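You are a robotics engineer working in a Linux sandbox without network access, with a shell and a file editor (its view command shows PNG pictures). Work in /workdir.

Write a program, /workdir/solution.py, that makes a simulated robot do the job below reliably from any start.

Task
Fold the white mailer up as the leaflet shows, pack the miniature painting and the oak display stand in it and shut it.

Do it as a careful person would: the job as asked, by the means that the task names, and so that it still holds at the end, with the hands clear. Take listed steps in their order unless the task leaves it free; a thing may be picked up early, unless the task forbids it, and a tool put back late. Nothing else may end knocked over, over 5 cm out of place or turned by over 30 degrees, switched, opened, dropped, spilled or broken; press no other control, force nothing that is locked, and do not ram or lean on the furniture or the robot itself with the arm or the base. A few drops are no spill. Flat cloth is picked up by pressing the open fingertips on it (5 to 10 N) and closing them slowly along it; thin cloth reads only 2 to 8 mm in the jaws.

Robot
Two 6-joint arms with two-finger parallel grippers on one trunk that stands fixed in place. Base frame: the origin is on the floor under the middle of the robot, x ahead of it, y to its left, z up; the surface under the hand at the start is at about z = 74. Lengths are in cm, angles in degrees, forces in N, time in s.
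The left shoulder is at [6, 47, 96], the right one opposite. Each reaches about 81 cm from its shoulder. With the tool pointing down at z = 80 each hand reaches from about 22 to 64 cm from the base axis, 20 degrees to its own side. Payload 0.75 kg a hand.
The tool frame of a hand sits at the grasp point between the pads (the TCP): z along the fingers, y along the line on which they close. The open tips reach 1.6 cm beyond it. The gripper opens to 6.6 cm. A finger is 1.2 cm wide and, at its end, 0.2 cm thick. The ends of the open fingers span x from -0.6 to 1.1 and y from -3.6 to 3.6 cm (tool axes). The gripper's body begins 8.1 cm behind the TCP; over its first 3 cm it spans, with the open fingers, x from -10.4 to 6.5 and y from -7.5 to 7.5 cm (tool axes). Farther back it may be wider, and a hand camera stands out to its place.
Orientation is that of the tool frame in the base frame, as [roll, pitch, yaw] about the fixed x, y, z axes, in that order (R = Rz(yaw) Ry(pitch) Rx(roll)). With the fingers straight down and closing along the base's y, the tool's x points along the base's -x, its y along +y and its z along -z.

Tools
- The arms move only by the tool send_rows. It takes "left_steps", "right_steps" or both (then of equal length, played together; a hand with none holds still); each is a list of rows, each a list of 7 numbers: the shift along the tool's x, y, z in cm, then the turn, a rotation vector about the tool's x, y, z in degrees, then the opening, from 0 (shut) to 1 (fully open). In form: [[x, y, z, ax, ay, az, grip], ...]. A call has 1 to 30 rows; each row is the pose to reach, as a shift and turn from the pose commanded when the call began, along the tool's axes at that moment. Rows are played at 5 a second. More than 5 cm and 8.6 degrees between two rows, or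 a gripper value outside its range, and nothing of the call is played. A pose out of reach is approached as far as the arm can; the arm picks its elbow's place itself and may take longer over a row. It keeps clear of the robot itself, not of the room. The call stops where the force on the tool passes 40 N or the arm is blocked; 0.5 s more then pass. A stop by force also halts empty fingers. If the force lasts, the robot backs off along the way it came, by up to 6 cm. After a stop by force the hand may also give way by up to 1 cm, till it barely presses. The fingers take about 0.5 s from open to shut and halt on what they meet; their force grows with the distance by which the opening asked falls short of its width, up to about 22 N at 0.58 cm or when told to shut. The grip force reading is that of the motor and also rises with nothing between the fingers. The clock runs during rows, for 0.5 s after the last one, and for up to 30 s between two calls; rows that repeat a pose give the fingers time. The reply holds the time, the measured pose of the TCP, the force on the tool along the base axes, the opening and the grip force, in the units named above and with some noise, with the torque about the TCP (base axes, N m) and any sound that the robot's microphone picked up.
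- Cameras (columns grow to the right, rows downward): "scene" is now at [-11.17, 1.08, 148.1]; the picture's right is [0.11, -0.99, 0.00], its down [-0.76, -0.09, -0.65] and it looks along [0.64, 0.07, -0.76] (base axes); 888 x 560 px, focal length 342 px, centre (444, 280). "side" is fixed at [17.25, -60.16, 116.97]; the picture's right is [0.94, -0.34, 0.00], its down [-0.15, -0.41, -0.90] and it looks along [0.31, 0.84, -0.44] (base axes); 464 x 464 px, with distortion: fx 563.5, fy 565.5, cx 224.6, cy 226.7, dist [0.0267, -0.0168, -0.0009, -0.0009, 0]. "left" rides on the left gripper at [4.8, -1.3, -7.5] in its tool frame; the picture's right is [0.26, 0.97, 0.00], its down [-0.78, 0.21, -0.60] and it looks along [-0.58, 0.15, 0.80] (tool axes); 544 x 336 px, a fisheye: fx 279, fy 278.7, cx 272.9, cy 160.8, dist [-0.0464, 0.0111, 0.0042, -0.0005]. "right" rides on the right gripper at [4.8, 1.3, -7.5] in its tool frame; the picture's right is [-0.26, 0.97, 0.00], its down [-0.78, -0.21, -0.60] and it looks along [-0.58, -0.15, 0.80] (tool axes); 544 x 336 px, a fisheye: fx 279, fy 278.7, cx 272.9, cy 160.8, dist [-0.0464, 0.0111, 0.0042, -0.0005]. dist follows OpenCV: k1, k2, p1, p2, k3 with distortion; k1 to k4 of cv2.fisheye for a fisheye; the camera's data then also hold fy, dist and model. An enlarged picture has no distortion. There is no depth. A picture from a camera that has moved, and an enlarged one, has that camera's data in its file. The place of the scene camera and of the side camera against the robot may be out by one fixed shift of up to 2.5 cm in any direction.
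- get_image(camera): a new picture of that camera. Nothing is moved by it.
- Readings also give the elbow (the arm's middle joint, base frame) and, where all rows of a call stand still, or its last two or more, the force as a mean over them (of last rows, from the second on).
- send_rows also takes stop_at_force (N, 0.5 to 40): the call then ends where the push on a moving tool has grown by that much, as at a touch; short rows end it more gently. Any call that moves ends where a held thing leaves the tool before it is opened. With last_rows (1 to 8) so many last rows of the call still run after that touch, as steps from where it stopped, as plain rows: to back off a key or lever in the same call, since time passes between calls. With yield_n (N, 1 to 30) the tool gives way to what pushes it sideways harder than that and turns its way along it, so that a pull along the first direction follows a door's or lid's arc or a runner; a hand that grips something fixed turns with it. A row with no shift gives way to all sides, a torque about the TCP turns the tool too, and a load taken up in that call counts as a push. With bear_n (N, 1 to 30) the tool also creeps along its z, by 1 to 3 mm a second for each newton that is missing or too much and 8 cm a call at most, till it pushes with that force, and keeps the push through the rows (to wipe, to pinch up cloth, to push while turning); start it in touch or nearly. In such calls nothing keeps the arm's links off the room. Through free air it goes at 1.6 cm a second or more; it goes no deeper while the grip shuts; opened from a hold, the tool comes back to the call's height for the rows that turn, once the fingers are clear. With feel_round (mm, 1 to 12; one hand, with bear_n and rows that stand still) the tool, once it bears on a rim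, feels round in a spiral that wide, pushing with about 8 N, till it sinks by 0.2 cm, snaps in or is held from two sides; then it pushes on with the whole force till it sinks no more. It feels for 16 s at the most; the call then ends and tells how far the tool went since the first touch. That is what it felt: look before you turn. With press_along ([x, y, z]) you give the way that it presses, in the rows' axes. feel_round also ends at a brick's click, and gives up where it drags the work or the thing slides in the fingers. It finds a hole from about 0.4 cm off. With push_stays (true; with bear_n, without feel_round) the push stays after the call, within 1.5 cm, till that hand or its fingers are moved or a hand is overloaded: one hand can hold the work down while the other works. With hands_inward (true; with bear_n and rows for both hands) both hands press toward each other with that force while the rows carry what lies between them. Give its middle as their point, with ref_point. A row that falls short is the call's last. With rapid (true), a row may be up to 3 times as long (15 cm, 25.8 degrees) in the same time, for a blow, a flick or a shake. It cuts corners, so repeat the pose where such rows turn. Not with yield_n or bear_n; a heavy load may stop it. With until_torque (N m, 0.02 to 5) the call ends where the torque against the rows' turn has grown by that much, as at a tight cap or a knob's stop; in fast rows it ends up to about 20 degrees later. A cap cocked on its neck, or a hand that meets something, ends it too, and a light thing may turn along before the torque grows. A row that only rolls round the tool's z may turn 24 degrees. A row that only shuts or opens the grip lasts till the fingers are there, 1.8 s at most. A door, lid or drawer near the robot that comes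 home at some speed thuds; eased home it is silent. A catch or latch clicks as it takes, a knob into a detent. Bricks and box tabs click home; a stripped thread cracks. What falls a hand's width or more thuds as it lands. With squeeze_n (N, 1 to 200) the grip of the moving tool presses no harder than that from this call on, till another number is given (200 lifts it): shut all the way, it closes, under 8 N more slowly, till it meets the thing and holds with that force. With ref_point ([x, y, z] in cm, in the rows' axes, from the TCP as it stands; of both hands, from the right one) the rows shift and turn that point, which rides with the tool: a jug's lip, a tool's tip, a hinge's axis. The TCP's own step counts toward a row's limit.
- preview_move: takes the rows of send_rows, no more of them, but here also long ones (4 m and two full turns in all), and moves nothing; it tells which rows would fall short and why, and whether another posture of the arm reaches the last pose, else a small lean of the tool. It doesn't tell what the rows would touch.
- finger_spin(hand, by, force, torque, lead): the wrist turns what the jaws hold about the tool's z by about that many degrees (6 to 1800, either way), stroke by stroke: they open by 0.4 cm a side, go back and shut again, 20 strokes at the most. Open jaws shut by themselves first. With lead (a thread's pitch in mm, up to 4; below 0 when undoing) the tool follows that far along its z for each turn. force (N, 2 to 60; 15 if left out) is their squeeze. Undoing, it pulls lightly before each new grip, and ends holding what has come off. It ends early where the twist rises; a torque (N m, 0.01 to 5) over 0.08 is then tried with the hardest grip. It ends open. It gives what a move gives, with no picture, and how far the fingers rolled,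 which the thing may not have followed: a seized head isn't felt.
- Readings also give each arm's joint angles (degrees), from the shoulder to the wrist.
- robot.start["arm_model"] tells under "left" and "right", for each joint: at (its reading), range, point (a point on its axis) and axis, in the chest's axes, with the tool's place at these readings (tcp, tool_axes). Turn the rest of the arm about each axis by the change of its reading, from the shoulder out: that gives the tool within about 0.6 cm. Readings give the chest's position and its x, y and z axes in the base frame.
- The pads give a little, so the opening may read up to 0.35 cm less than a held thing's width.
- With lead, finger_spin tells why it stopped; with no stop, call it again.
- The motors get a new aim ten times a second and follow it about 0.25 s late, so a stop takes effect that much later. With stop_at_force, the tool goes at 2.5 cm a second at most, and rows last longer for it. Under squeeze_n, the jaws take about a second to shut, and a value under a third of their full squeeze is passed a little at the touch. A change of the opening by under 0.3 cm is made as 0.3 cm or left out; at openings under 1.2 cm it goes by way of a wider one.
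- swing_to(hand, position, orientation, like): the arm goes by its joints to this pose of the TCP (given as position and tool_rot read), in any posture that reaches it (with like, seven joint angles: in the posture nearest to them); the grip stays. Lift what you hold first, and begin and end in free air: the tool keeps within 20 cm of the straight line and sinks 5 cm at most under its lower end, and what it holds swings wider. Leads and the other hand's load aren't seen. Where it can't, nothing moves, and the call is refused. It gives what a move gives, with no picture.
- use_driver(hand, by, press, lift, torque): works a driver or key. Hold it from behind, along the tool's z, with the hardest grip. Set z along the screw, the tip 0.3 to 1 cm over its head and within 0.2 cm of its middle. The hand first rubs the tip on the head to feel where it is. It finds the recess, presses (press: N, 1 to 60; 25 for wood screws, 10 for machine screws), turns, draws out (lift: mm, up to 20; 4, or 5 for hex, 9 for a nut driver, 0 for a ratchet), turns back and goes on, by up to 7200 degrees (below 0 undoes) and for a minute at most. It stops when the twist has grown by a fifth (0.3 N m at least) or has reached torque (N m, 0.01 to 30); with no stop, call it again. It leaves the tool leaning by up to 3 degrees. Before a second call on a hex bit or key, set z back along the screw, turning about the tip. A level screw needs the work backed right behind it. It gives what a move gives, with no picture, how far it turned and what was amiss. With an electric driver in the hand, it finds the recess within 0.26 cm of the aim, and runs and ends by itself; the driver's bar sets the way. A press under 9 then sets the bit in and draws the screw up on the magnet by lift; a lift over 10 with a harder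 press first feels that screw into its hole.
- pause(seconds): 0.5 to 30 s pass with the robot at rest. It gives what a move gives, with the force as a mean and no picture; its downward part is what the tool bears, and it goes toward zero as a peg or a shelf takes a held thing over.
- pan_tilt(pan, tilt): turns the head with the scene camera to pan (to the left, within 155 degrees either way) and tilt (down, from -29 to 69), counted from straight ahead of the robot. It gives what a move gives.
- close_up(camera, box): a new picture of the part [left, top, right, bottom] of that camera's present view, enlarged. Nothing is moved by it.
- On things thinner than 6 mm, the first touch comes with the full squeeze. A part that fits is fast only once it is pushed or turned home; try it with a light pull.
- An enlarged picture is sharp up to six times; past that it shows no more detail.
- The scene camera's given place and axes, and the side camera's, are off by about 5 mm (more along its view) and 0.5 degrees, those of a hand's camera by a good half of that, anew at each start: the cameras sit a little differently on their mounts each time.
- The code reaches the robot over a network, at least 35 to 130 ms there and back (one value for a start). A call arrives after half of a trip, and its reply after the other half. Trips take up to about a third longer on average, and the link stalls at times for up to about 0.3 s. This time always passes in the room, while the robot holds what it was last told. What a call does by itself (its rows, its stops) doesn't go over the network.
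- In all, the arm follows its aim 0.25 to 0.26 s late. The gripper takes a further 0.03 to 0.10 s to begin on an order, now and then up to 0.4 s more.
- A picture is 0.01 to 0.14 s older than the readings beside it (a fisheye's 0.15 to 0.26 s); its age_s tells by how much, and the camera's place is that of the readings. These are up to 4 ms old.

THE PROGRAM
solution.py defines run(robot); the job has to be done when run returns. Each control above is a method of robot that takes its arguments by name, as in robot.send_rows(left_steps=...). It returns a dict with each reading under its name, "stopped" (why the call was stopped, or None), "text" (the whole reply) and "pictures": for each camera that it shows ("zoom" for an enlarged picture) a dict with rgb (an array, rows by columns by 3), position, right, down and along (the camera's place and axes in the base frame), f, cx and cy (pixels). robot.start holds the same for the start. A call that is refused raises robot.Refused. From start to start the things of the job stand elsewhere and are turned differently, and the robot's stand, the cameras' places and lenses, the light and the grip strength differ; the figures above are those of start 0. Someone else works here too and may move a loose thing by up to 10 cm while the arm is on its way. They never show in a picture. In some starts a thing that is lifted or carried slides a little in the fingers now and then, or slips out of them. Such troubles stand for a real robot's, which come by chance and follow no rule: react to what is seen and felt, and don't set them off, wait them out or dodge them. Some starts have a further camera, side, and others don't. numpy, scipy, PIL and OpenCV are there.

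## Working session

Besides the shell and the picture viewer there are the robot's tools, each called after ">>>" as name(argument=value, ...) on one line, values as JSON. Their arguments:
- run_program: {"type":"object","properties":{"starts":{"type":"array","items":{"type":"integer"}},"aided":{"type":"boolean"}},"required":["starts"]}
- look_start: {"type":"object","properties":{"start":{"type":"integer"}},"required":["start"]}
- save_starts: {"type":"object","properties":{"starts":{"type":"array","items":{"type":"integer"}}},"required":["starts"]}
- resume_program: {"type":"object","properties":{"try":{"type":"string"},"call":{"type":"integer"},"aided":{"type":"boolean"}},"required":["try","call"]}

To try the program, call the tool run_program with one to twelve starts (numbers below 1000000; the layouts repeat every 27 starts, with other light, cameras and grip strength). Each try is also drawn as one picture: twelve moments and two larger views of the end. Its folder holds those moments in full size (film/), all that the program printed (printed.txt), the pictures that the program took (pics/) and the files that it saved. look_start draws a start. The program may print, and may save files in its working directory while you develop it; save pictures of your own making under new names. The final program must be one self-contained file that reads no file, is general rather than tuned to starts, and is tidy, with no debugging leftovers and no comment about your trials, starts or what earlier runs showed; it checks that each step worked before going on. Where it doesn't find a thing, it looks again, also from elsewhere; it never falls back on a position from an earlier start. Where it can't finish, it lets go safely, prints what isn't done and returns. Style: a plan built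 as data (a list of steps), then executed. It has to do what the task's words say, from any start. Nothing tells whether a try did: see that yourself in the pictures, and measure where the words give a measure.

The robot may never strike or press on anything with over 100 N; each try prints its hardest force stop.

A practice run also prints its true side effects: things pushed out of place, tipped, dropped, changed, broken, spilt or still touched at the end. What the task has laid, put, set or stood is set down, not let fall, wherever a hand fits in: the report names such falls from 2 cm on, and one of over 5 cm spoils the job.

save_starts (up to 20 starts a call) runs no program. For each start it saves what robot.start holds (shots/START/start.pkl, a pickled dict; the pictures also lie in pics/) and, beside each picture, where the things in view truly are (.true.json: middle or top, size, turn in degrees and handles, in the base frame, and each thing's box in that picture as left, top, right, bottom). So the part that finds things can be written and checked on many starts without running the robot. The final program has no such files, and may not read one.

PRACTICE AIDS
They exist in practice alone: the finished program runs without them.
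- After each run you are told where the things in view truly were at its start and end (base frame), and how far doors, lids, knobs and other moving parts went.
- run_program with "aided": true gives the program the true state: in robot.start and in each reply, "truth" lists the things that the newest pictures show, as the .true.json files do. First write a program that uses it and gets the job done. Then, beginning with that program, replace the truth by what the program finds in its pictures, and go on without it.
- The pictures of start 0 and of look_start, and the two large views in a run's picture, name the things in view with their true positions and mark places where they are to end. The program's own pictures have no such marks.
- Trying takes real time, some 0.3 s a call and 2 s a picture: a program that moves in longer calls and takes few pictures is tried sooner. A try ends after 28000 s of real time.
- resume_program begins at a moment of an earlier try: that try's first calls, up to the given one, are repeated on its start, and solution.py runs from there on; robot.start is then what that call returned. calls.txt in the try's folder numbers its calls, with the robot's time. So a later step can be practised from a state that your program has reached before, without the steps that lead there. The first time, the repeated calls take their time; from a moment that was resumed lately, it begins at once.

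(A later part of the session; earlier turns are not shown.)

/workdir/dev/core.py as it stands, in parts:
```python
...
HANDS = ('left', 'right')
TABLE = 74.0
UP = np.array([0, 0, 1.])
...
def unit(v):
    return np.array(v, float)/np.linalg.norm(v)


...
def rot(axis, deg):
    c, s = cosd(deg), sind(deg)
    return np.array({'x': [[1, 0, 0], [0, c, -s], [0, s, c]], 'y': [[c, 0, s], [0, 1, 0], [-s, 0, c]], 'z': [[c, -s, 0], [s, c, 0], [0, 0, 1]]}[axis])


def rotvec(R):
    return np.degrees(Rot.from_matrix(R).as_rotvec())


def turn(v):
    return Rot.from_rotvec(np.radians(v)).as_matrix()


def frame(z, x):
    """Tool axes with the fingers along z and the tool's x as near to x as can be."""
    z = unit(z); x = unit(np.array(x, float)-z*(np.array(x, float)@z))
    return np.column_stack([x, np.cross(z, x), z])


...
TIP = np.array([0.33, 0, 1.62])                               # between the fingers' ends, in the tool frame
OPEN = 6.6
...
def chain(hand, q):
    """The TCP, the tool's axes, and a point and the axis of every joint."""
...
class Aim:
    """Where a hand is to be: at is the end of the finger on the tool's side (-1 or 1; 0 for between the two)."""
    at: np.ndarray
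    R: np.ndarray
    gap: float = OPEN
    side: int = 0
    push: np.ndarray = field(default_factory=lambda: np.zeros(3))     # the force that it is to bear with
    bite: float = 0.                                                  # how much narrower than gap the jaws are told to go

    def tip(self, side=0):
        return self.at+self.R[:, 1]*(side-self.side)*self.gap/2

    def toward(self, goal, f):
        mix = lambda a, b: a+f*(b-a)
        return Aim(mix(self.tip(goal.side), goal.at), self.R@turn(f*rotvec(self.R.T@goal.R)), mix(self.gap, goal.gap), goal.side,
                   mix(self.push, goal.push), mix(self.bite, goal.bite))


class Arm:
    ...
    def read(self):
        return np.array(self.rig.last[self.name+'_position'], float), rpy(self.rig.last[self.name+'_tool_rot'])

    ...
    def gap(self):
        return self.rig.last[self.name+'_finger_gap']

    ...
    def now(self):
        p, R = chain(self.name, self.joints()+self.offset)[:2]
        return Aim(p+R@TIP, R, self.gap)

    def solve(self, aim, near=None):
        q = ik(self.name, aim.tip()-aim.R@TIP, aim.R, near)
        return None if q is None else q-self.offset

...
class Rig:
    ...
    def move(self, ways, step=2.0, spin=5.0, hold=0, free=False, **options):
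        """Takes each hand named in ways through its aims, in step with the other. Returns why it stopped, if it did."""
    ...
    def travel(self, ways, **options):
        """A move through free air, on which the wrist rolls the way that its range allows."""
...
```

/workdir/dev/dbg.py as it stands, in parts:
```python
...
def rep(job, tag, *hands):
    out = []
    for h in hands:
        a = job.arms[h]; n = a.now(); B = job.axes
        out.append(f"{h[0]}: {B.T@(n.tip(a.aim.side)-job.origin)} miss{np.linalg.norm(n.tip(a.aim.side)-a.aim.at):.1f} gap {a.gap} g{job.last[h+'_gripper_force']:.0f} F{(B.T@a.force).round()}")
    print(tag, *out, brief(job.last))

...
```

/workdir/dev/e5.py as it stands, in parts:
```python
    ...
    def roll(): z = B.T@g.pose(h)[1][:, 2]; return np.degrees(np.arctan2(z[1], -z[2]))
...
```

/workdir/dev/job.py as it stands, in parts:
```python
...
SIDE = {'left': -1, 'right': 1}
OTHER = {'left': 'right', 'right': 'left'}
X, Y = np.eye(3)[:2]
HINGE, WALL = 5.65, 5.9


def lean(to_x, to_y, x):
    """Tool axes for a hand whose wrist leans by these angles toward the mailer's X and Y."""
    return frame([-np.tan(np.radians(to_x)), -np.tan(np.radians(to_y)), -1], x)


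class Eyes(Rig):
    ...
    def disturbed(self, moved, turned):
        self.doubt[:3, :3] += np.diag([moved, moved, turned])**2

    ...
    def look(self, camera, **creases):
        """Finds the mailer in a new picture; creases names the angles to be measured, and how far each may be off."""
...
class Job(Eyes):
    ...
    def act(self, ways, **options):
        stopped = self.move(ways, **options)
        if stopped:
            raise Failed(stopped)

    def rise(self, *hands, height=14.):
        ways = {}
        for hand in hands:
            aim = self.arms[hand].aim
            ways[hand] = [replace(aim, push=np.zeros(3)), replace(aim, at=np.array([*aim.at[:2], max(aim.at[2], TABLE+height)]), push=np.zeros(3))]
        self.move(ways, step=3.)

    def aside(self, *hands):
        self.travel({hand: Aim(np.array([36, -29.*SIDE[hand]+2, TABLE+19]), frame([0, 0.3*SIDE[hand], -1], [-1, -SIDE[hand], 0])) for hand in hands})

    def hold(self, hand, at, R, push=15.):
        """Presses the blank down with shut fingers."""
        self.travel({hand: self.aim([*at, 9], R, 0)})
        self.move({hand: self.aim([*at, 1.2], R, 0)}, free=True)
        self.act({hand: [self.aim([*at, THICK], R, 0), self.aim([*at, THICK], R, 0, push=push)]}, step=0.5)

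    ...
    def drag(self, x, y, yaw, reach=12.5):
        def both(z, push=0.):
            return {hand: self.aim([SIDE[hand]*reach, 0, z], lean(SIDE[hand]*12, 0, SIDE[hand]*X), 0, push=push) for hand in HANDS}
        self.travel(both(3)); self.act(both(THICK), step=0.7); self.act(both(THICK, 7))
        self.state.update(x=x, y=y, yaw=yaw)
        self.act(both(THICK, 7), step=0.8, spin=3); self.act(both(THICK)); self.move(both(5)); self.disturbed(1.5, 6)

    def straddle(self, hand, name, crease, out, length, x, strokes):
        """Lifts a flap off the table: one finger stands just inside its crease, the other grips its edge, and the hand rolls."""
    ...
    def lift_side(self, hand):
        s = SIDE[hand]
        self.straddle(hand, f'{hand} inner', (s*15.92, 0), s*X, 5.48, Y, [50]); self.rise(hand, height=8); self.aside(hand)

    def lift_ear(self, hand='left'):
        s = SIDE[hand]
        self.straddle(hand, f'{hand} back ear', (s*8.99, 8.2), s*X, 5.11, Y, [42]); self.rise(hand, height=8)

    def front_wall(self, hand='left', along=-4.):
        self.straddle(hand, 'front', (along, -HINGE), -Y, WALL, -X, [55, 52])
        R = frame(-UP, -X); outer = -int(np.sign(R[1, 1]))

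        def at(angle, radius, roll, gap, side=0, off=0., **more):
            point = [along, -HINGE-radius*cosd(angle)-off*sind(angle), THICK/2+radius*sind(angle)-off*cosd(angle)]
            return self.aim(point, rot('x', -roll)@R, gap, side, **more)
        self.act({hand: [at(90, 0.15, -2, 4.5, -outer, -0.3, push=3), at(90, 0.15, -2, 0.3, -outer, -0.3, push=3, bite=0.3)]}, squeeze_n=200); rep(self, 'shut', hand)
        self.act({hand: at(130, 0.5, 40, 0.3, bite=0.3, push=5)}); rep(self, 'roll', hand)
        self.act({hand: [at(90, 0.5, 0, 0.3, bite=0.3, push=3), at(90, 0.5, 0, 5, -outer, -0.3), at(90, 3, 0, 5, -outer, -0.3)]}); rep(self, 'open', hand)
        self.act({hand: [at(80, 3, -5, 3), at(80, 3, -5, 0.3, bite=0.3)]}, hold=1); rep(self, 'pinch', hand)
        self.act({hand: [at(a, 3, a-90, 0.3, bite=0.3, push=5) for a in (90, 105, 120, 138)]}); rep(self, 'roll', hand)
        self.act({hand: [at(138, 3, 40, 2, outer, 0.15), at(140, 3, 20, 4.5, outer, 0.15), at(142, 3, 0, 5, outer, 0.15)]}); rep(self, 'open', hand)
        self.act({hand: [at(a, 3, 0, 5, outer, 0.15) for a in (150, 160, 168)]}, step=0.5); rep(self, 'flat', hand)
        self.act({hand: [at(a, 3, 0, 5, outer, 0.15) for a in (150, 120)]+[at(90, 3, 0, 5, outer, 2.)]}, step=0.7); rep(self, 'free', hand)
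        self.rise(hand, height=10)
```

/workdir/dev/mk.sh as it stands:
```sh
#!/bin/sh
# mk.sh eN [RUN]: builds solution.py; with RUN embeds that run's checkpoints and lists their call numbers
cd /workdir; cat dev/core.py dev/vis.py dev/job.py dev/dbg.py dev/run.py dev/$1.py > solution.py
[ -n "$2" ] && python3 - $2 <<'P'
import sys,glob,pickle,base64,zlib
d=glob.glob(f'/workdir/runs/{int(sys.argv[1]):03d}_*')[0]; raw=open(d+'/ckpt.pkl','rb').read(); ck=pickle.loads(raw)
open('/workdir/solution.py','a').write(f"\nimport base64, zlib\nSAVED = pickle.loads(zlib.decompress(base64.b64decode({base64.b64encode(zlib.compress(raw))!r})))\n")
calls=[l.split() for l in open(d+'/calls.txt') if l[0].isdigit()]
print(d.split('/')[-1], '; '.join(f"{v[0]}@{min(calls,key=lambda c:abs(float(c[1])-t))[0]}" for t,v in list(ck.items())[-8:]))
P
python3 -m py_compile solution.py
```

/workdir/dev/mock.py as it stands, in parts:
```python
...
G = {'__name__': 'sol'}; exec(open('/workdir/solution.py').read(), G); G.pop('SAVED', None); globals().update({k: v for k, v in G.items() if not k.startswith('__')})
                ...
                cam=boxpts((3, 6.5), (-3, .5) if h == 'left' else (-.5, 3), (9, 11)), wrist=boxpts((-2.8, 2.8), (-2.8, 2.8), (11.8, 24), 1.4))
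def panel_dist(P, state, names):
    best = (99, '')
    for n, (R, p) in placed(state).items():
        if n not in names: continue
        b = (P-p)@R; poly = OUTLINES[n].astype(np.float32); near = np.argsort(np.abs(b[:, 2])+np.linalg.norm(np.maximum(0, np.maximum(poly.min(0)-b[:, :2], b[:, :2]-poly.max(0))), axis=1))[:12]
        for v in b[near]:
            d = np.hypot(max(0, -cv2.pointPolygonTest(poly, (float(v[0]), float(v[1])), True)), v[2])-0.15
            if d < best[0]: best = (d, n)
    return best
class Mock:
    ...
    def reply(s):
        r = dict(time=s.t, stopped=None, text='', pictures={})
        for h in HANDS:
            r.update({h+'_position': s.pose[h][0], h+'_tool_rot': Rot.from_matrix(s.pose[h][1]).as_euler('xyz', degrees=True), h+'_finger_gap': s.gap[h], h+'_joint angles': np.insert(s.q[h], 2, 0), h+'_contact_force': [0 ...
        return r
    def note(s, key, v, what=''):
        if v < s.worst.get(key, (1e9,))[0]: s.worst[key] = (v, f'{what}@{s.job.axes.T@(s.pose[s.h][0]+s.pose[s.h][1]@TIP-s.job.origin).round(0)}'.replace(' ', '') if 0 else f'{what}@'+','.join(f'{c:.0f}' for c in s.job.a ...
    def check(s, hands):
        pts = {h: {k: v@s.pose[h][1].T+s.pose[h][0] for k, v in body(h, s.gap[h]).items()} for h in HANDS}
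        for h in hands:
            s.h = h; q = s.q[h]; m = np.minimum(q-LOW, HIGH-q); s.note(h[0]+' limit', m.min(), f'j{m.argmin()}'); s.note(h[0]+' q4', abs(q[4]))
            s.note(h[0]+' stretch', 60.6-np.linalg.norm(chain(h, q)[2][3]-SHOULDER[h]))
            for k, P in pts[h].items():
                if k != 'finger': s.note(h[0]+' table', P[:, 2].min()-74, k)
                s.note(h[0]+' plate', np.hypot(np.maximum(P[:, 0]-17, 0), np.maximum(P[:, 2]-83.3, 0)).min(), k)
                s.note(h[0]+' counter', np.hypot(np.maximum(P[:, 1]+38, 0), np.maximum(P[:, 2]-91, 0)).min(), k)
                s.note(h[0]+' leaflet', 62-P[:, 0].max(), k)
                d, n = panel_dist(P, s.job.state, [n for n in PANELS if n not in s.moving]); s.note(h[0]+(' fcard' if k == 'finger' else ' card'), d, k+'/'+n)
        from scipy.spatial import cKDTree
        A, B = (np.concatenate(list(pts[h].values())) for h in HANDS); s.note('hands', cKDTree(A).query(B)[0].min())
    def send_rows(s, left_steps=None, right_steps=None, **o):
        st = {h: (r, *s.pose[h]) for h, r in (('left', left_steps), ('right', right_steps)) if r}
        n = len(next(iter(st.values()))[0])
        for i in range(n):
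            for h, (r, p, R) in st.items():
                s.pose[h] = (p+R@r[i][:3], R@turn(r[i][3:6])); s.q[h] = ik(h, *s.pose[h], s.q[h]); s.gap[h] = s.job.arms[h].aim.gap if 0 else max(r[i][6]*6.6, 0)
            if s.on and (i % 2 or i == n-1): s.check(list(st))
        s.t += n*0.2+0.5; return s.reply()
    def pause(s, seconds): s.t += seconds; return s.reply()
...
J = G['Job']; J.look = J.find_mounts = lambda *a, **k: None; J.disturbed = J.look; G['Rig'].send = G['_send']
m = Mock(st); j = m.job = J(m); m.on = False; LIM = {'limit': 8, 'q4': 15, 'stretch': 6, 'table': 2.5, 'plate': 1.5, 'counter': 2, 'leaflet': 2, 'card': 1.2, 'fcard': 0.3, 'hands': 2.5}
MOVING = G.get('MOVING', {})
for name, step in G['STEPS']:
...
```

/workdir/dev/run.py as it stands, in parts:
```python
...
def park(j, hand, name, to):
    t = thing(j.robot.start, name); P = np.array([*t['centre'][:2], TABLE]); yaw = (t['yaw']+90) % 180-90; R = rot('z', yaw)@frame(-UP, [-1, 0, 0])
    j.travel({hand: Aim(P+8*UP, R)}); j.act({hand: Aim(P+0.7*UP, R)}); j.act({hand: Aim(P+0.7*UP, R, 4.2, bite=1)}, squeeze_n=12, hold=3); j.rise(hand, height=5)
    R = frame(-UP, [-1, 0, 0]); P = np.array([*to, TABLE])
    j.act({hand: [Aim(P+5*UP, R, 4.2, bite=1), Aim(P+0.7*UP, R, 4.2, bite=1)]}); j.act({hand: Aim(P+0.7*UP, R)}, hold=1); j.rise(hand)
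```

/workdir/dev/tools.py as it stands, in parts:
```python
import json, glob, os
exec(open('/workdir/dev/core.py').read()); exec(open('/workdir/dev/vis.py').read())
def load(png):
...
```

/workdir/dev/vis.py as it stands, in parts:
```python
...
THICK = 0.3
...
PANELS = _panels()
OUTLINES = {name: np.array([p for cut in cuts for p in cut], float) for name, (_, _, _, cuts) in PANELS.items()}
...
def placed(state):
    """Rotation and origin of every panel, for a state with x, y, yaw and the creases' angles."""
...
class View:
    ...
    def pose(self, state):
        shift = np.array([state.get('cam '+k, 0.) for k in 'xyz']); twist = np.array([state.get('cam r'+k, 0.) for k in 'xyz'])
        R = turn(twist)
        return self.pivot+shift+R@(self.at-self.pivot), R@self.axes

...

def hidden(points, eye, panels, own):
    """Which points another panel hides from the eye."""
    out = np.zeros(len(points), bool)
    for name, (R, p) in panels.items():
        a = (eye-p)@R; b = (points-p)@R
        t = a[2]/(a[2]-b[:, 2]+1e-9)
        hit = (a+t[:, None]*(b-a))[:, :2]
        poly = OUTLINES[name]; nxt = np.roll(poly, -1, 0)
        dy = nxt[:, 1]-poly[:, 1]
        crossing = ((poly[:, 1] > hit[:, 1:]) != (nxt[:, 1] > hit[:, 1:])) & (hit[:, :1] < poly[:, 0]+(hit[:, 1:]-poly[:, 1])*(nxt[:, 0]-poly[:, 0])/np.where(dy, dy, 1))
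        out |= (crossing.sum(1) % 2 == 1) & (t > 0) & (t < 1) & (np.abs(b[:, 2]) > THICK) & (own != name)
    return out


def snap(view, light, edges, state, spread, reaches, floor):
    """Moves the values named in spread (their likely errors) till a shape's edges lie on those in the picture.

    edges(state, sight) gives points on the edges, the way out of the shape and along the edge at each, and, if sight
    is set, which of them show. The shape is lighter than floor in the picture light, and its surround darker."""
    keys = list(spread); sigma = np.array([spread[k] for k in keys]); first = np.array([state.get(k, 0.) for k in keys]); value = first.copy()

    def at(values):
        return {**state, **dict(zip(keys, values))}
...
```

View /workdir/tmp/a.png

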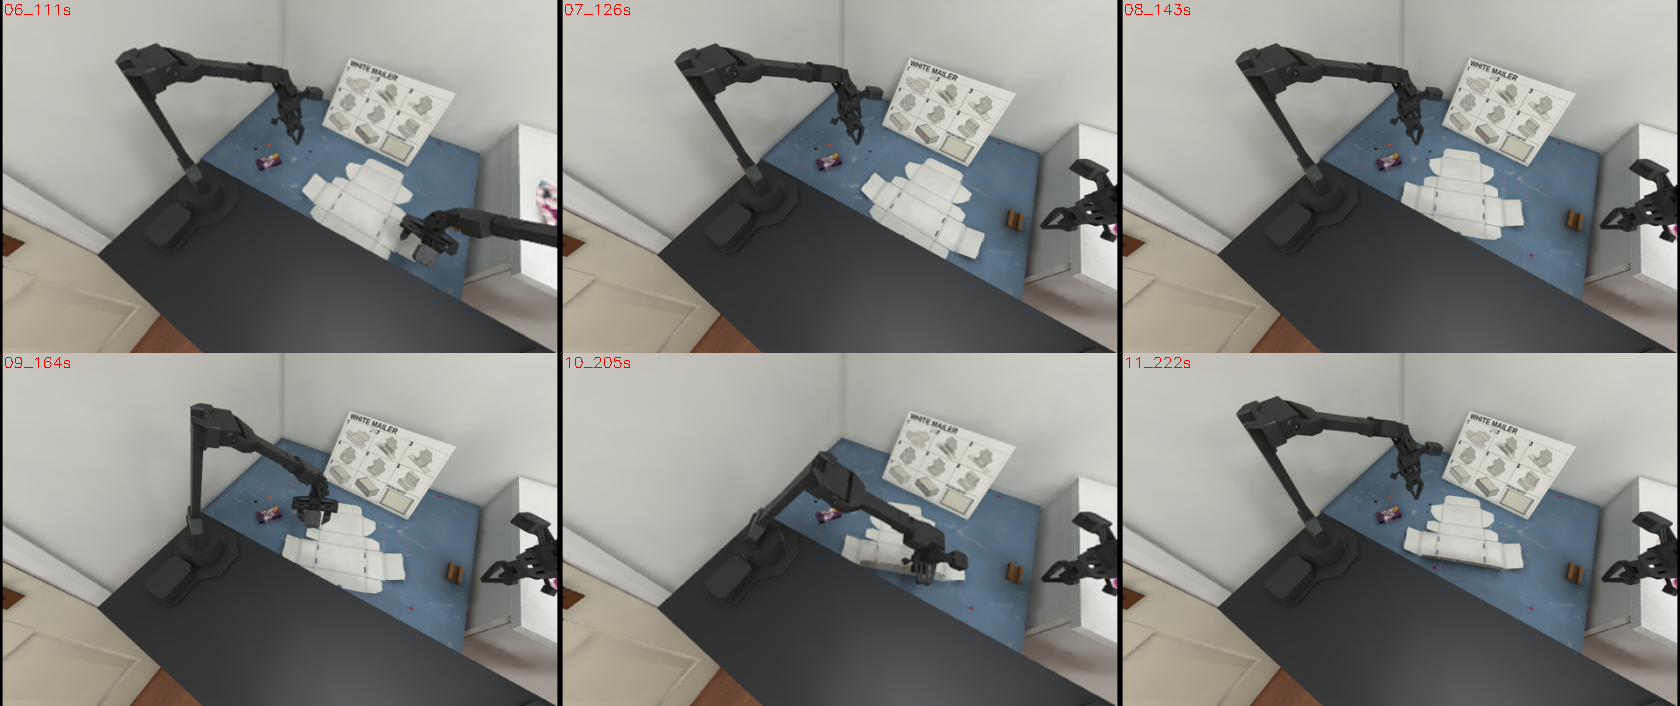

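```bash
cd /workdir
python3 - <<'P'
s=open('/workdir/dev/vis.py').read()
a=s.index("def hidden("); b=s.index("def snap(")
s=s[:a]+'''def over(name, points):
    """Which points, given in a panel's own frame, lie over it."""
    poly = OUTLINES[name]; nxt = np.roll(poly, -1, 0); dy = nxt[:, 1]-poly[:, 1]; x, y = points[:, :1], points[:, 1:2]
    crossing = ((poly[:, 1] > y) != (nxt[:, 1] > y)) & (x < poly[:, 0]+(y-poly[:, 1])*(nxt[:, 0]-poly[:, 0])/np.where(dy, dy, 1))
    return crossing.sum(1) % 2 == 1


def hidden(points, eye, panels, own):
    """Which points another panel hides from the eye."""
    out = np.zeros(len(points), bool)
    for name, (R, p) in panels.items():
        a = (eye-p)@R; b = (points-p)@R
        t = a[2]/(a[2]-b[:, 2]+1e-9)
        out |= over(name, a+t[:, None]*(b-a)) & (t > 0) & (t < 1) & (np.abs(b[:, 2]) > THICK) & (own != name)
    return out


'''+s[b:]
open('/workdir/dev/vis.py','w').write(s)

s=open('/workdir/dev/core.py').read()
s=s.replace("""    def toward(self, goal, f):""","""    def outline(self):
        \"\"\"Points on the edges of the finger that is meant, or of both.\"\"\"
        b = np.arange(0, 5.8, 0.15); sides = [self.side] if self.side else [-1, 1]
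        return np.concatenate([np.column_stack([x, s*y, -b])@self.R.T+self.tip(s) for s in sides for x in (-0.52-0.32*b, 0.52+0.19*b) for y in (0.08*b, 0.1+0.45*b)])

    def toward(self, goal, f):""")
open('/workdir/dev/core.py','w').write(s)

s=open('/workdir/dev/job.py').read()
a=s.index("    def front_wall(")
s=s[:a]+'''    def lift_front(self, hand='left', along=4.):
        self.straddle(hand, 'front', (along, -HINGE), -Y, WALL, -X, [55, 52]); self.rise(hand, height=10)

    def against(self, name, angle, spot, R, gap=0., side=0, off=0., force=0., face=-1, **creases):
        """The aim that puts a finger on a panel's outer face, the fingertip over spot, when the panel is folded to angle."""
        axes, origin = placed({**self.state, name: angle, **creases})[name]
        aim = Aim(origin+axes@[*spot, 0], self.axes@R, gap, side, -face*force*axes[:, 2])
        points = (aim.outline()-origin)@axes
        depth = np.max(-face*points[over(name, points), 2], initial=0)
        return replace(aim, at=aim.at+face*axes[:, 2]*(depth+THICK/2+off))

    def arc(self, name, keys, start, end, **more):
        """Aims that take a panel from one angle to another. keys has, for some angles, the spot to push on and the tool's axes."""
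        angles = [k[0] for k in keys]; aims = []; rest = self.state.get(name, 0.); _, crease, out, _ = PANELS[name]
        for angle in np.linspace(start, end, int(abs(end-start)/6)+2):
            at = np.interp(angle, angles, range(len(keys))); i = min(int(at), len(keys)-2); (_, a, A), (_, b, B) = keys[i:i+2]
            spot = np.array(a)+(at-i)*(np.array(b)-a); R = A@turn((at-i)*rotvec(A.T@B))
            force = SPRING*LENGTH[name]*np.clip(min(angle-rest, angle/2), 0, None)/((spot-crease)@out)
            aims.append(replace(self.against(name, angle, spot, R, force=force, **more), note={name: angle}))
        return aims

    def firm(self, hand, tolerance=0.1):
        """Pushes on till the hand is where it was aimed."""
        arm = self.arms[hand]; goal = arm.aim; way = unit(goal.push)
        for _ in range(3):
            short = (goal.at-arm.now().tip(goal.side))@way
            if short > tolerance:
                self.act({hand: replace(arm.aim, at=arm.aim.at+short*way)})
        return (goal.at-arm.now().tip(goal.side))@way

    def fold(self, hand, name, keys, angle, wait, approach, **more):
        """Over-folds a panel with a fingertip, and lets it spring back."""
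        rest = self.state.get(name, 0.); path = self.arc(name, keys, rest-3, angle, **more)
        self.travel({hand: [replace(path[0], at=path[0].at+self.axes@v) for v in approach[:1]]})
        self.move({hand: [replace(path[0], at=path[0].at+self.axes@v) for v in approach[1:]]}, free=True); rep(self, 'near', hand)
        self.act({hand: path}, step=1.); rep(self, 'over', hand)
        self.firm(hand); rep(self, 'firm', hand, OTHER[hand])
        if wait:
            self.last = self.robot.pause(seconds=wait)
        self.state[name] = rest = max(rest, angle*(0.52+0.08*np.sqrt(wait/30)))
        path = self.arc(name, keys, angle, rest-12, **more)
        self.act({hand: path}, step=1.5); rep(self, 'back', hand)
        return path[-1]

    def raise_back(self, angle=100, wait=30):
        self.hold('right', (1.5, -2.5), lean(12, -15, X))
        def fork(twist, back, up=0.7):
            return frame([1, -back, -up], rot('x', twist)@-Y)
        keys = [(0, (-8.3, 9.4), fork(0, 0)), (15, (-8.1, 9.4), fork(0, 0)), (60, (-8.1, 9.4), fork(55, 0.1)), (100, (-8.1, 9.4), fork(90, 0.1, 0.6))]
        R = keys[0][2]; side = -int(np.sign(R[2, 1])); hand = 'left'
        under = [self.aim([x, 9.4, z], R, OPEN, side) for x, z in ((-15.5, 5), (-15.5, 0.8), (-13, 0.6), (-10.8, 0.5), (-10.2, 1.2), (-9.2, 1.7))]
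        self.travel({hand: under[0]}); self.look(hand); self.act({hand: under[1:]}, step=0.6); rep(self, 'under', hand)
        self.act({hand: self.arc('back', keys, 25, 60, gap=OPEN, side=side)}, step=1.); rep(self, 'half', hand)
        self.act({hand: self.arc('back', keys, 60, angle, gap=OPEN, side=side)}, step=1.); self.firm(hand); rep(self, 'over', hand, 'right')
        self.last = self.robot.pause(seconds=wait); self.state['back'] = 0.58*angle
        path = self.arc('back', keys, angle, 48, gap=OPEN, side=side)
        self.act({hand: path+[replace(path[-1], at=path[-1].at+self.axes@[-8, 0, 4])]}); rep(self, 'out', hand)
        self.rise(*HANDS); self.aside(*HANDS); self.disturbed(0.4, 2); self.look('scene', back=12, lid=6, **{'left back ear': 12, 'left wing': 6})

    def fold_front(self, angle=160, wait=0):
        self.hold('left', (-4, 2.5), lean(-25, 0, Y))
        R = lean(12, -10, Y); keys = [(35, (3, -10.5), R), (80, (3, -10), R), (170, (3, -9.8), R)]
        last = self.fold('right', 'front', keys, angle, wait, [(0, -1, 6), (0, -1, 0)])
        self.move({'right': replace(last, at=last.at+self.axes@[0, -1, 0])}); self.rise(*HANDS); self.aside(*HANDS); self.disturbed(0.4, 2); self.look('scene', front=10)

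    def fold_back(self, angle=150, wait=30):
        self.hold('right', (14.5, -2), lean(36, 0, Y))
        def tool(back, up):
            return frame([1, -back, -up], -UP)
        keys = [(45, (-8, 10.5), tool(0.35, 0.6)), (90, (-7.8, 10.5), tool(0.45, 0.6)), (170, (-7.5, 9.8), tool(0.3, 0.9))]
        last = self.fold('left', 'back', keys, angle, wait, [(-8, 2, 4), (-6, 2, 0), (0, 1, -0.5)])
        self.move({'left': replace(last, at=last.at+self.axes@[-8, 2, 2])}); self.rise(*HANDS); self.aside(*HANDS); self.disturbed(0.4, 2)
        self.look('scene', back=10, lid=8, front=4, **{'left back ear': 12, 'left wing': 6, 'right wing': 6})
'''
s=s.replace("HINGE, WALL = 5.65, 5.9\n","HINGE, WALL = 5.65, 5.9\nSPRING = 0.022                                                        # N cm per degree, for each cm of a crease\nLENGTH = {name: np.ptp(OUTLINES[name]@np.abs(out[::-1])) for name, (_, _, out, _) in PANELS.items()}\n")
open('/workdir/dev/job.py','w').write(s)
s=open('/workdir/dev/core.py').read()
s=s.replace("    bite: float = 0.                                                  # how much narrower than gap the jaws are told to go\n","    bite: float = 0.                                                  # how much narrower than gap the jaws are told to go\n    note: dict = None\n")
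s=s.replace("mix(self.push, goal.push), mix(self.bite, goal.bite))","mix(self.push, goal.push), mix(self.bite, goal.bite), goal.note)")
open('/workdir/dev/core.py','w').write(s)

s=open('/workdir/dev/mock.py').read()
s=s.replace("            if s.on and (i % 2 or i == n-1): s.check(list(st))","""            keep = dict(s.job.state)
            for h in st:
                tip = s.pose[h][0]+s.pose[h][1]@TIP; a = min(NOTED[h], key=lambda a: np.linalg.norm(a.tip()-tip))
                if a.note and np.linalg.norm(a.tip()-tip) < 0.5: s.job.state.update({k: max(v, keep.get(k, 0)) if PANELS[k][0] else v for k, v in a.note.items()})
            if s.on and (i % 2 or i == n-1): s.check(list(st))
            s.job.state = keep""")
s=s.replace("m = Mock(st);","""NOTED = {}; _rows = G['Arm'].rows
def rows(self, aims): NOTED[self.name] = aims; return _rows(self, aims)
G['Arm'].rows = rows
m = Mock(st);""")
s=s.replace("        for h in hands:\n            s.h = h;","""        for h in HANDS:
            j = chain(h, s.q[h])[2]; line = np.concatenate([np.linspace(j[1], j[2], 12), np.linspace(j[2], j[3], 14)])
            pts[h]['arm'] = (line[:, None]+3.5*np.array([[1, 0, 0], [-1, 0, 0], [0, 1, 0], [0, -1, 0], [0, 0, 1], [0, 0, -1]])).reshape(-1, 3)[24:]
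        for h in hands:
            s.h = h;""")
s=s.replace("""                d, n = panel_dist(P, s.job.state, [n for n in PANELS if n not in s.moving]); s.note(h[0]+(' fcard' if k == 'finger' else ' card'), d, k+'/'+n)""",
"""                for n in PANELS:
                    d, n = panel_dist(P, s.job.state, [n], pl); s.note(h[0]+' '+n.replace(' ', '_')+(' fcard' if k == 'finger' else ' card'), d, k)""")
s=s.replace("    def check(s, hands):\n","    def check(s, hands):\n        pl = placed(s.job.state); hands = HANDS\n")
s=s.replace("def panel_dist(P, state, names):\n    best = (99, '')\n    for n, (R, p) in placed(state).items():","def panel_dist(P, state, names, pl):\n    best = (99, names[0])\n    for n, (R, p) in pl.items():")
s=s.replace("near = np.argsort(np.abs(b[:, 2])+np.linalg.norm(np.maximum(0, np.maximum(poly.min(0)-b[:, :2], b[:, :2]-poly.max(0))), axis=1))[:12]","dd = np.hypot(b[:, 2], np.linalg.norm(np.maximum(0, np.maximum(poly.min(0)-b[:, :2], b[:, :2]-poly.max(0))), axis=1)); near = np.argsort(dd)[:12]; near = near[dd[near] < 2]")
s=s.replace("'fcard': 0.3","'fcard': 0.1").replace("'table': 2.5","'table': 1.2").replace("'card': 1.2","'card': 0.9").replace("'stretch': 6","'stretch': 4.5")
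open('/workdir/dev/mock.py','w').write(s)
P
cat > dev/e8.py <<'E'
def station(j, *to, **creases):
    j.drag(*to); j.aside(*HANDS); j.look('scene', **creases)
STEPS = [('begin', begin), ('park', lambda j: park(j, 'right', 'oak display stand', (48, -28))),
         ('drag', lambda j: station(j, 33., 1, -90)),
         ('sideL', lambda j: j.lift_side('left')), ('sideR', lambda j: j.lift_side('right')),
         ('drag2', lambda j: station(j, 33., 9, -65, **{'left inner': 10, 'right inner': 10})),
         ('ear', lambda j: j.lift_ear()),
         ('front', lambda j: (j.lift_front(), j.aside('left'), j.disturbed(0.5, 2), j.look('scene', front=10, **{'left back ear': 8}))),
         ('fork', lambda j: j.raise_back()),
         ('drag3', lambda j: station(j, 36.5, 3, -90)),
         ('frontover', lambda j: j.fold_front()), ('backover', lambda j: j.fold_back()),
         ]
E
dev/mk.sh e8; time python3 dev/mock.py 4 fork
```

```text
FAILED fork the left hand cannot reach [34.3 18.5 77.9] ['<lambda>:750', 'raise_back:647', 'act:532', 'move:190', 'rows:73']
fork t=177: l left_back_ear fcard -0.1 finger@-6,8,4; l left_wing fcard -0.0 finger@-7,5,5; l left_wing card 0.5 rail@-7,6,5
real	0m1.878s
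user	0m1.775s
sys	0m0.120s
```

```bash
cd /workdir; cat > dev/q.py <<'E'
"""helpers for trying poses offline: exec this, then use j (a Job on an ideal arm) and show(hand, aims)."""
import sys; sys.argv = ['', '4']
src = open('/workdir/dev/mock.py').read(); exec(src[:src.index("MOVING = ")])
def show(hand, aims, other=None):
    m.on = True; m.moving = ()
    for h, a in ([(OTHER[hand], other)] if other else []):
        m.pose[h] = (a.tip()-a.R@TIP, a.R); m.q[h] = j.arms[h].solve(a); m.gap[h] = a.gap; print('other', m.q[h].round())
    for a in aims:
        q = j.arms[hand].solve(a); m.worst = {}; keep = dict(j.state); j.state.update(a.note or {})
        if q is not None: m.pose[hand] = (a.tip()-a.R@TIP, a.R); m.q[hand] = q; m.gap[hand] = a.gap; m.check(HANDS)
        j.state = keep
        print({k: round(v) for k, v in (a.note or {}).items()}.values().__iter__().__next__() if a.note else '', (j.axes.T@(a.at-j.origin)).round(1), None if q is None else q.round(), '; '.join(f'{k} {v:.1f} {w.split("@")[0]}' for k, (v, w) in m.worst.items() if v < LIM[k.split()[-1]]))
for h in HANDS:
    a = Aim(np.array([36, -29.*SIDE[h]+2, TABLE+19]), frame([0, 0.3*SIDE[h], -1], [-1, -SIDE[h], 0])); m.pose[h] = (a.at, a.R); m.q[h] = j.arms[h].solve(a)
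E
cat > tmp/t5.py <<'E'
exec(open('/workdir/dev/q.py').read())
j.state={'x':33,'y':9,'yaw':-65,'left inner':23,'right inner':23,'front':40,'left back ear':18}
def fork(twist, back, up=0.7): return frame([1, -back, -up], rot('x', twist)@-Y)
keys = [(0, (-8.3, 9.4), fork(0, 0)), (15, (-8.1, 9.4), fork(0, 0)), (60, (-8.1, 9.4), fork(55, 0.1)), (100, (-8.1, 9.4), fork(90, 0.1, 0.6))]
side = -int(np.sign(keys[0][2][2, 1]))
show('left', j.arc('back',keys,10,100,gap=OPEN,side=side)[::2], j.aim([1.5,-2.5,.3],lean(12,-15,X),0))
E
python3 tmp/t5.py
```

```text
other [ 65.  50.  71.  -1.  40. -51.]
10 [-8.2  9.5  0.1] [ 25.  32. 134. 132.  45. -77.] l left_back_ear fcard -0.1 finger
21 [-8.1  9.4  0.8] [ 26.  31. 134. 131.  44. -83.] l left_back_ear fcard -0.1 finger
32 [-8.1  9.2  1.6] [ 26.  29. 135. 130.  44. -94.] l left_back_ear fcard -0.1 finger
44 [-8.1  8.7  2.4] [  27.   27.  137.  129.   44. -106.] l left_back_ear fcard -0.1 finger
55 [-8.1  8.1  3. ] [  28.   26.  138.  128.   44. -118.] l left_back_ear fcard 0.0 finger; l left_wing fcard -0.1 finger; l left_wing card 0.9 rail
66 [-8.1  7.5  3.4] [  29.   26.  140.  131.   46. -132.] l left_wing card 0.3 rail
78 [-8.1  6.7  3.8] [  31.   26.  142.  135.   48. -147.] l left_wing card 0.3 rail
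89 [-8.1  6.   3.9] [  32.   28.  144.  138.   52. -162.] l left_wing card 0.6 rail
100 [-8.1  5.2  3.9] [  33.   30.  145.  140.   55. -176.] l limit -2.2 j5; l left_wing card 0.8 rail
```

```bash
cd /workdir; cat > tmp/t5.py <<'E'
exec(open('/workdir/dev/q.py').read())
j.state={'x':33,'y':4,'yaw':-90,'left inner':23,'right inner':23,'front':40,'left back ear':18}
def fork(twist, back, up=0.7): return frame([1, -back, -up], rot('x', twist)@-Y)
keys = [(0, (-8.3, 9.4), fork(0, 0)), (15, (-8.1, 9.4), fork(0, 0)), (60, (-8.1, 9.4), fork(50, 0.0,0.6)), (100, (-8.1, 9.4), fork(80, 0.0, 0.55))]
side = -int(np.sign(keys[0][2][2, 1]))
show('left', j.arc('back',keys,10,100,gap=OPEN,side=side)[::3], j.aim([1.5,-2.5,.3],lean(12,-15,X),0))
j.state.update(x=33,y=9,yaw=-65)
show('left', j.arc('back',keys,10,100,gap=OPEN,side=side)[::3], j.aim([1.5,-2.5,.3],lean(12,-15,X),0))
j.state.update(x=36.5,y=3,yaw=-90,back=58,front=88)
def tool(back, up): return frame([1, -back, -up], -UP)
keys = [(45, (-8, 10.5), tool(0.35, 0.6)), (90, (-7.8, 10.5), tool(0.45, 0.6)), (170, (-7.5, 9.8), tool(0.3, 0.9))]
show('left', j.arc('back',keys,55,160)[::3], j.aim([14.5,-2,.3],lean(36,0,Y),0))
j.state.update(front=40)
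R = lean(12, -10, Y); keys = [(35, (3, -10.5), R), (80, (3, -10), R), (170, (3, -9.8), R)]
show('right', j.arc('front',keys,37,168)[::4], j.aim([-4,2.5,.3],lean(-25,0,Y),0))
E
python3 tmp/t5.py
```

```text
other [ 67.  45.  82. -15.  37. -13.]
10 [-8.2  9.5  0.1] [ 27.  42. 104.  89.  47. -47.] l left_back_ear fcard -0.1 finger
27 [-8.1  9.3  1.2] [ 28.  40. 106.  91.  47. -61.] l left_back_ear fcard -0.1 finger
44 [-8.1  8.8  2.3] [ 28.  38. 110.  95.  48. -81.] l left_back_ear fcard -0.1 finger
61 [-8.1  7.9  3.2] [  28.   36.  115.   98.   50. -102.] l left_back_ear fcard 0.1 finger
78 [-8.1  6.8  3.7] [  29.   35.  118.  102.   51. -120.] l left_wing card 0.8 rail
94 [-8.1  5.7  3.9] [  29.   35.  122.  105.   52. -138.] l left_wing card 0.7 rail
other [ 65.  50.  71.  -1.  40. -51.]
10 [-8.2  9.5  0.1] [ 25.  32. 134. 132.  45. -77.] l left_back_ear fcard -0.1 finger
27 [-8.1  9.3  1.2] [ 26.  30. 136. 134.  45. -90.] l left_back_ear fcard -0.1 finger
44 [-8.1  8.8  2.3] [  28.   28.  139.  137.   47. -109.] l left_back_ear fcard -0.1 finger
61 [-8.1  7.9  3.2] [  30.   27.  141.  141.   50. -128.] l left_back_ear fcard 0.1 finger
78 [-8.1  6.8  3.7] [  33.   27.  144.  145.   53. -145.] l left_wing card 0.8 rail
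94 [-8.1  5.7  3.9] [  36.   29.  146.  149.   57. -161.] l left_wing card 0.7 rail
other [ 39.  33. 117.  80.  28. 146.]
55 [-8.   9.5  3.4] [  22.   55.   78.   68.   70. -128.] l left_wing fcard -0.1 finger; l left_wing card -0.1 rail
72 [-7.9  7.9  4.5] [  22.   52.   81.   68.   71. -129.] l left_wing card 0.4 rail
90 [-7.8  6.1  5. ] [  23.   50.   85.   68.   71. -131.] l left_wing fcard -0.1 finger
108 [-7.7  4.5  4.7] [  25.   47.   91.   69.   66. -132.] 
125 [-7.7  3.4  4.1] [  26.   44.   95.   70.   62. -132.] r right_wing card 0.4 rail
142 [-7.6  2.5  3.2] [  28.   43.   98.   70.   57. -133.] 
160 [-7.5  1.8  2.1] [  29.   43.  100.   71.   53. -133.] 
other [  43.   40.   95.   35.   32. -165.]
37 [  3.  -11.    1.1] [  70.   38.   94.   -9.   33. -102.] r plate 0.1 d405; r front fcard -0.1 finger
61 [ 3.  -9.2  3.4] [  68.   36.   92.   -8.   37. -106.] r front fcard -0.0 finger
85 [ 3.  -6.9  4.4] [  65.   36.   90.   -6.   39. -109.] 
108 [ 3.  -4.9  4.4] [  63.   38.   87.   -5.   41. -112.] 
132 [ 3.  -3.2  3.6] [  61.   40.   85.   -4.   41. -115.] hands 0.8 
156 [ 3.  -1.9  2.1] [  60.   42.   83.   -4.   40. -116.] hands 0.4 
```

```bash
cd /workdir; cat > tmp/t5.py <<'E'
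exec(open('/workdir/dev/q.py').read())
j.state={'x':36.5,'y':3,'yaw':-90,'left inner':23,'right inner':23,'front':88,'back':58,'left back ear':18}
def tool(back, up): return frame([1, -back, -up], -UP)
keys = [(45, (-8.1, 9.8), tool(0.55, 0.58)), (90, (-8, 10), tool(0.55, 0.6)), (170, (-7.8, 9.8), tool(0.3, 0.9))]
show('left', j.arc('back',keys,55,160)[::3], j.aim([14.6,-2,.3],lean(38,0,Y),0))
j.state.update(front=40)
R = lean(15, 0, Y); keys = [(35, (3, -10.8), R), (80, (3, -10), R), (170, (3, -9.8), R)]
show('right', j.arc('front',keys,37,168)[::4], j.aim([-5,2.5,.3],lean(-30,0,[-0.3,1,0]),0))
E
python3 tmp/t5.py
```

```text
other [ 38.  33. 118.  85.  29. 140.]
55 [-8.1  9.   2.9] [  22.   60.   69.   64.   79. -128.] l left_back_ear fcard -0.1 finger; l left_wing fcard -0.1 finger; l left_wing card 0.1 rail
72 [-8.   7.7  4. ] [  22.   56.   74.   65.   77. -129.] 
90 [-8.   6.1  4.5] [  23.   53.   80.   65.   76. -131.] l left_wing fcard -0.0 finger
108 [-8.   4.6  4.3] [  24.   49.   87.   66.   70. -132.] 
125 [-7.9  3.5  3.9] [  26.   46.   92.   68.   65. -132.] r right_wing card 0.9 rail
142 [-7.9  2.6  3.1] [  27.   44.   97.   69.   59. -133.] 
160 [-7.8  1.9  2.1] [  29.   43.  100.   71.   54. -133.] 
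other [  41.   39.  100.   49.   30. -166.]
37 [  3.  -11.6   0.8] [  66.   38.   94.   11.   34. -122.] r plate 1.5 d405; r front fcard -0.1 finger
61 [ 3.  -9.6  3.3] [  64.   36.   92.   11.   39. -124.] r front fcard -0.0 finger
85 [ 3.  -7.2  4.4] [  61.   37.   88.   11.   42. -126.] r front fcard -0.0 finger
108 [ 3.  -4.9  4.4] [  59.   39.   85.   11.   44. -128.] 
132 [ 3.  -3.2  3.7] [  57.   41.   82.   11.   45. -130.] hands 1.9 
156 [ 3.  -2.   2.2] [  56.   44.   80.   12.   45. -132.] hands 0.8 
```

```bash
cd /workdir; cat > tmp/t5.py <<'E'
exec(open('/workdir/dev/q.py').read())
j.state={'x':36.5,'y':3,'yaw':-90,'left inner':23,'right inner':23,'front':88,'back':58,'left back ear':18}
j.state.update(front=40)
R = lean(15, 0, Y); keys = [(35, (5.5, -10.8), R), (80, (5.5, -10), R), (170, (5.5, -9.8), R)]
show('right', j.arc('front',keys,37,168)[::4], j.aim([-5,3,.3],lean(-22,0,[-0.4,1,0]),0))
E
python3 tmp/t5.py
python3 - <<'P'
s=open('/workdir/dev/job.py').read()
s=s.replace("(60, (-8.1, 9.4), fork(55, 0.1)), (100, (-8.1, 9.4), fork(90, 0.1, 0.6))]","(60, (-8.1, 9.4), fork(50, 0, 0.6)), (100, (-8.1, 9.4), fork(80, 0, 0.55))]")
s=s.replace("self.hold('left', (-4, 2.5), lean(-25, 0, Y))\n        R = lean(12, -10, Y); keys = [(35, (3, -10.5), R), (80, (3, -10), R), (170, (3, -9.8), R)]","self.hold('left', (-5, 3), lean(-22, 0, [-0.4, 1, 0]))\n        R = lean(15, 0, Y); keys = [(35, (5.5, -10.8), R), (80, (5.5, -10), R), (170, (5.5, -9.8), R)]")
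s=s.replace("keys = [(45, (-8, 10.5), tool(0.35, 0.6)), (90, (-7.8, 10.5), tool(0.45, 0.6)), (170, (-7.5, 9.8), tool(0.3, 0.9))]","keys = [(45, (-8.1, 9.8), tool(0.55, 0.58)), (90, (-8, 10), tool(0.55, 0.6)), (170, (-7.8, 9.8), tool(0.3, 0.9))]")
s=s.replace("self.hold('right', (14.5, -2), lean(36, 0, Y))","self.hold('right', (14.6, -2), lean(38, 0, Y))")
open('/workdir/dev/job.py','w').write(s)
P
dev/mk.sh e8; python3 dev/mock.py 4 fork
```

```text
other [  43.   40.   94.   29.   34. -139.]
37 [  5.5 -11.6   0.8] [  64.   35.  101.   12.   31. -125.] r plate 1.5 d405; r front fcard -0.1 finger
61 [ 5.5 -9.6  3.3] [  62.   33.   98.   12.   36. -127.] r front fcard -0.0 finger
85 [ 5.5 -7.2  4.4] [  59.   33.   95.   12.   40. -129.] r front fcard -0.0 finger
108 [ 5.5 -4.9  4.4] [  57.   35.   91.   12.   42. -131.] 
132 [ 5.5 -3.2  3.7] [  55.   38.   88.   13.   42. -133.] 
156 [ 5.5 -2.   2.2] [  54.   40.   86.   13.   42. -135.] hands 2.1 
fork t=217: l limit 7.5 j5@-8,2,4; l left_back_ear fcard -0.1 finger@-6,8,4; l left_wing card 0.6 rail@-8,3,5
drag3 t=229: r lid card 0.3 rail@6,2,0; r right_wing card 0.4 rail@6,2,0
frontover t=257: r plate 1.4 d405@5,-13,1; r front fcard -0.1 finger@5,-11,2; hands 1.9 @6,-2,2
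FAILED backover the right hand cannot reach [ 34.5 -11.6  88. ] ['<lambda>:752', 'fold_back:665', 'rise:541', 'move:190', 'rows:73']
backover t=311: l limit 7.5 j1@-8,10,2; l leaflet 1.2 wrist@-16,11,7; l left_wing fcard -0.0 finger@-8,6,5; l table 1.1 cam@-8,10,2; l left_wing card 0.4 rail@-8,9,3; r limit 7.9 j5@15,-2,9; r right_wing card 0.9 rail@15,-2,0
```

```bash
cd /workdir; sed -i "s/self.hold('right', (14.6, -2), lean(38, 0, Y))/self.hold('right', (14.6, -2), lean(38, 0, -Y))/" dev/job.py; dev/mk.sh e8; python3 dev/mock.py 4 backover
```

```text
backover t=310: l limit 7.5 j1@-8,10,2; l leaflet 1.2 wrist@-16,11,7; l left_wing fcard -0.0 finger@-8,6,5; l table 1.1 cam@-8,10,2; l left_wing card 0.4 rail@-8,9,3; r right_wing card 0.9 rail@15,-2,0
```

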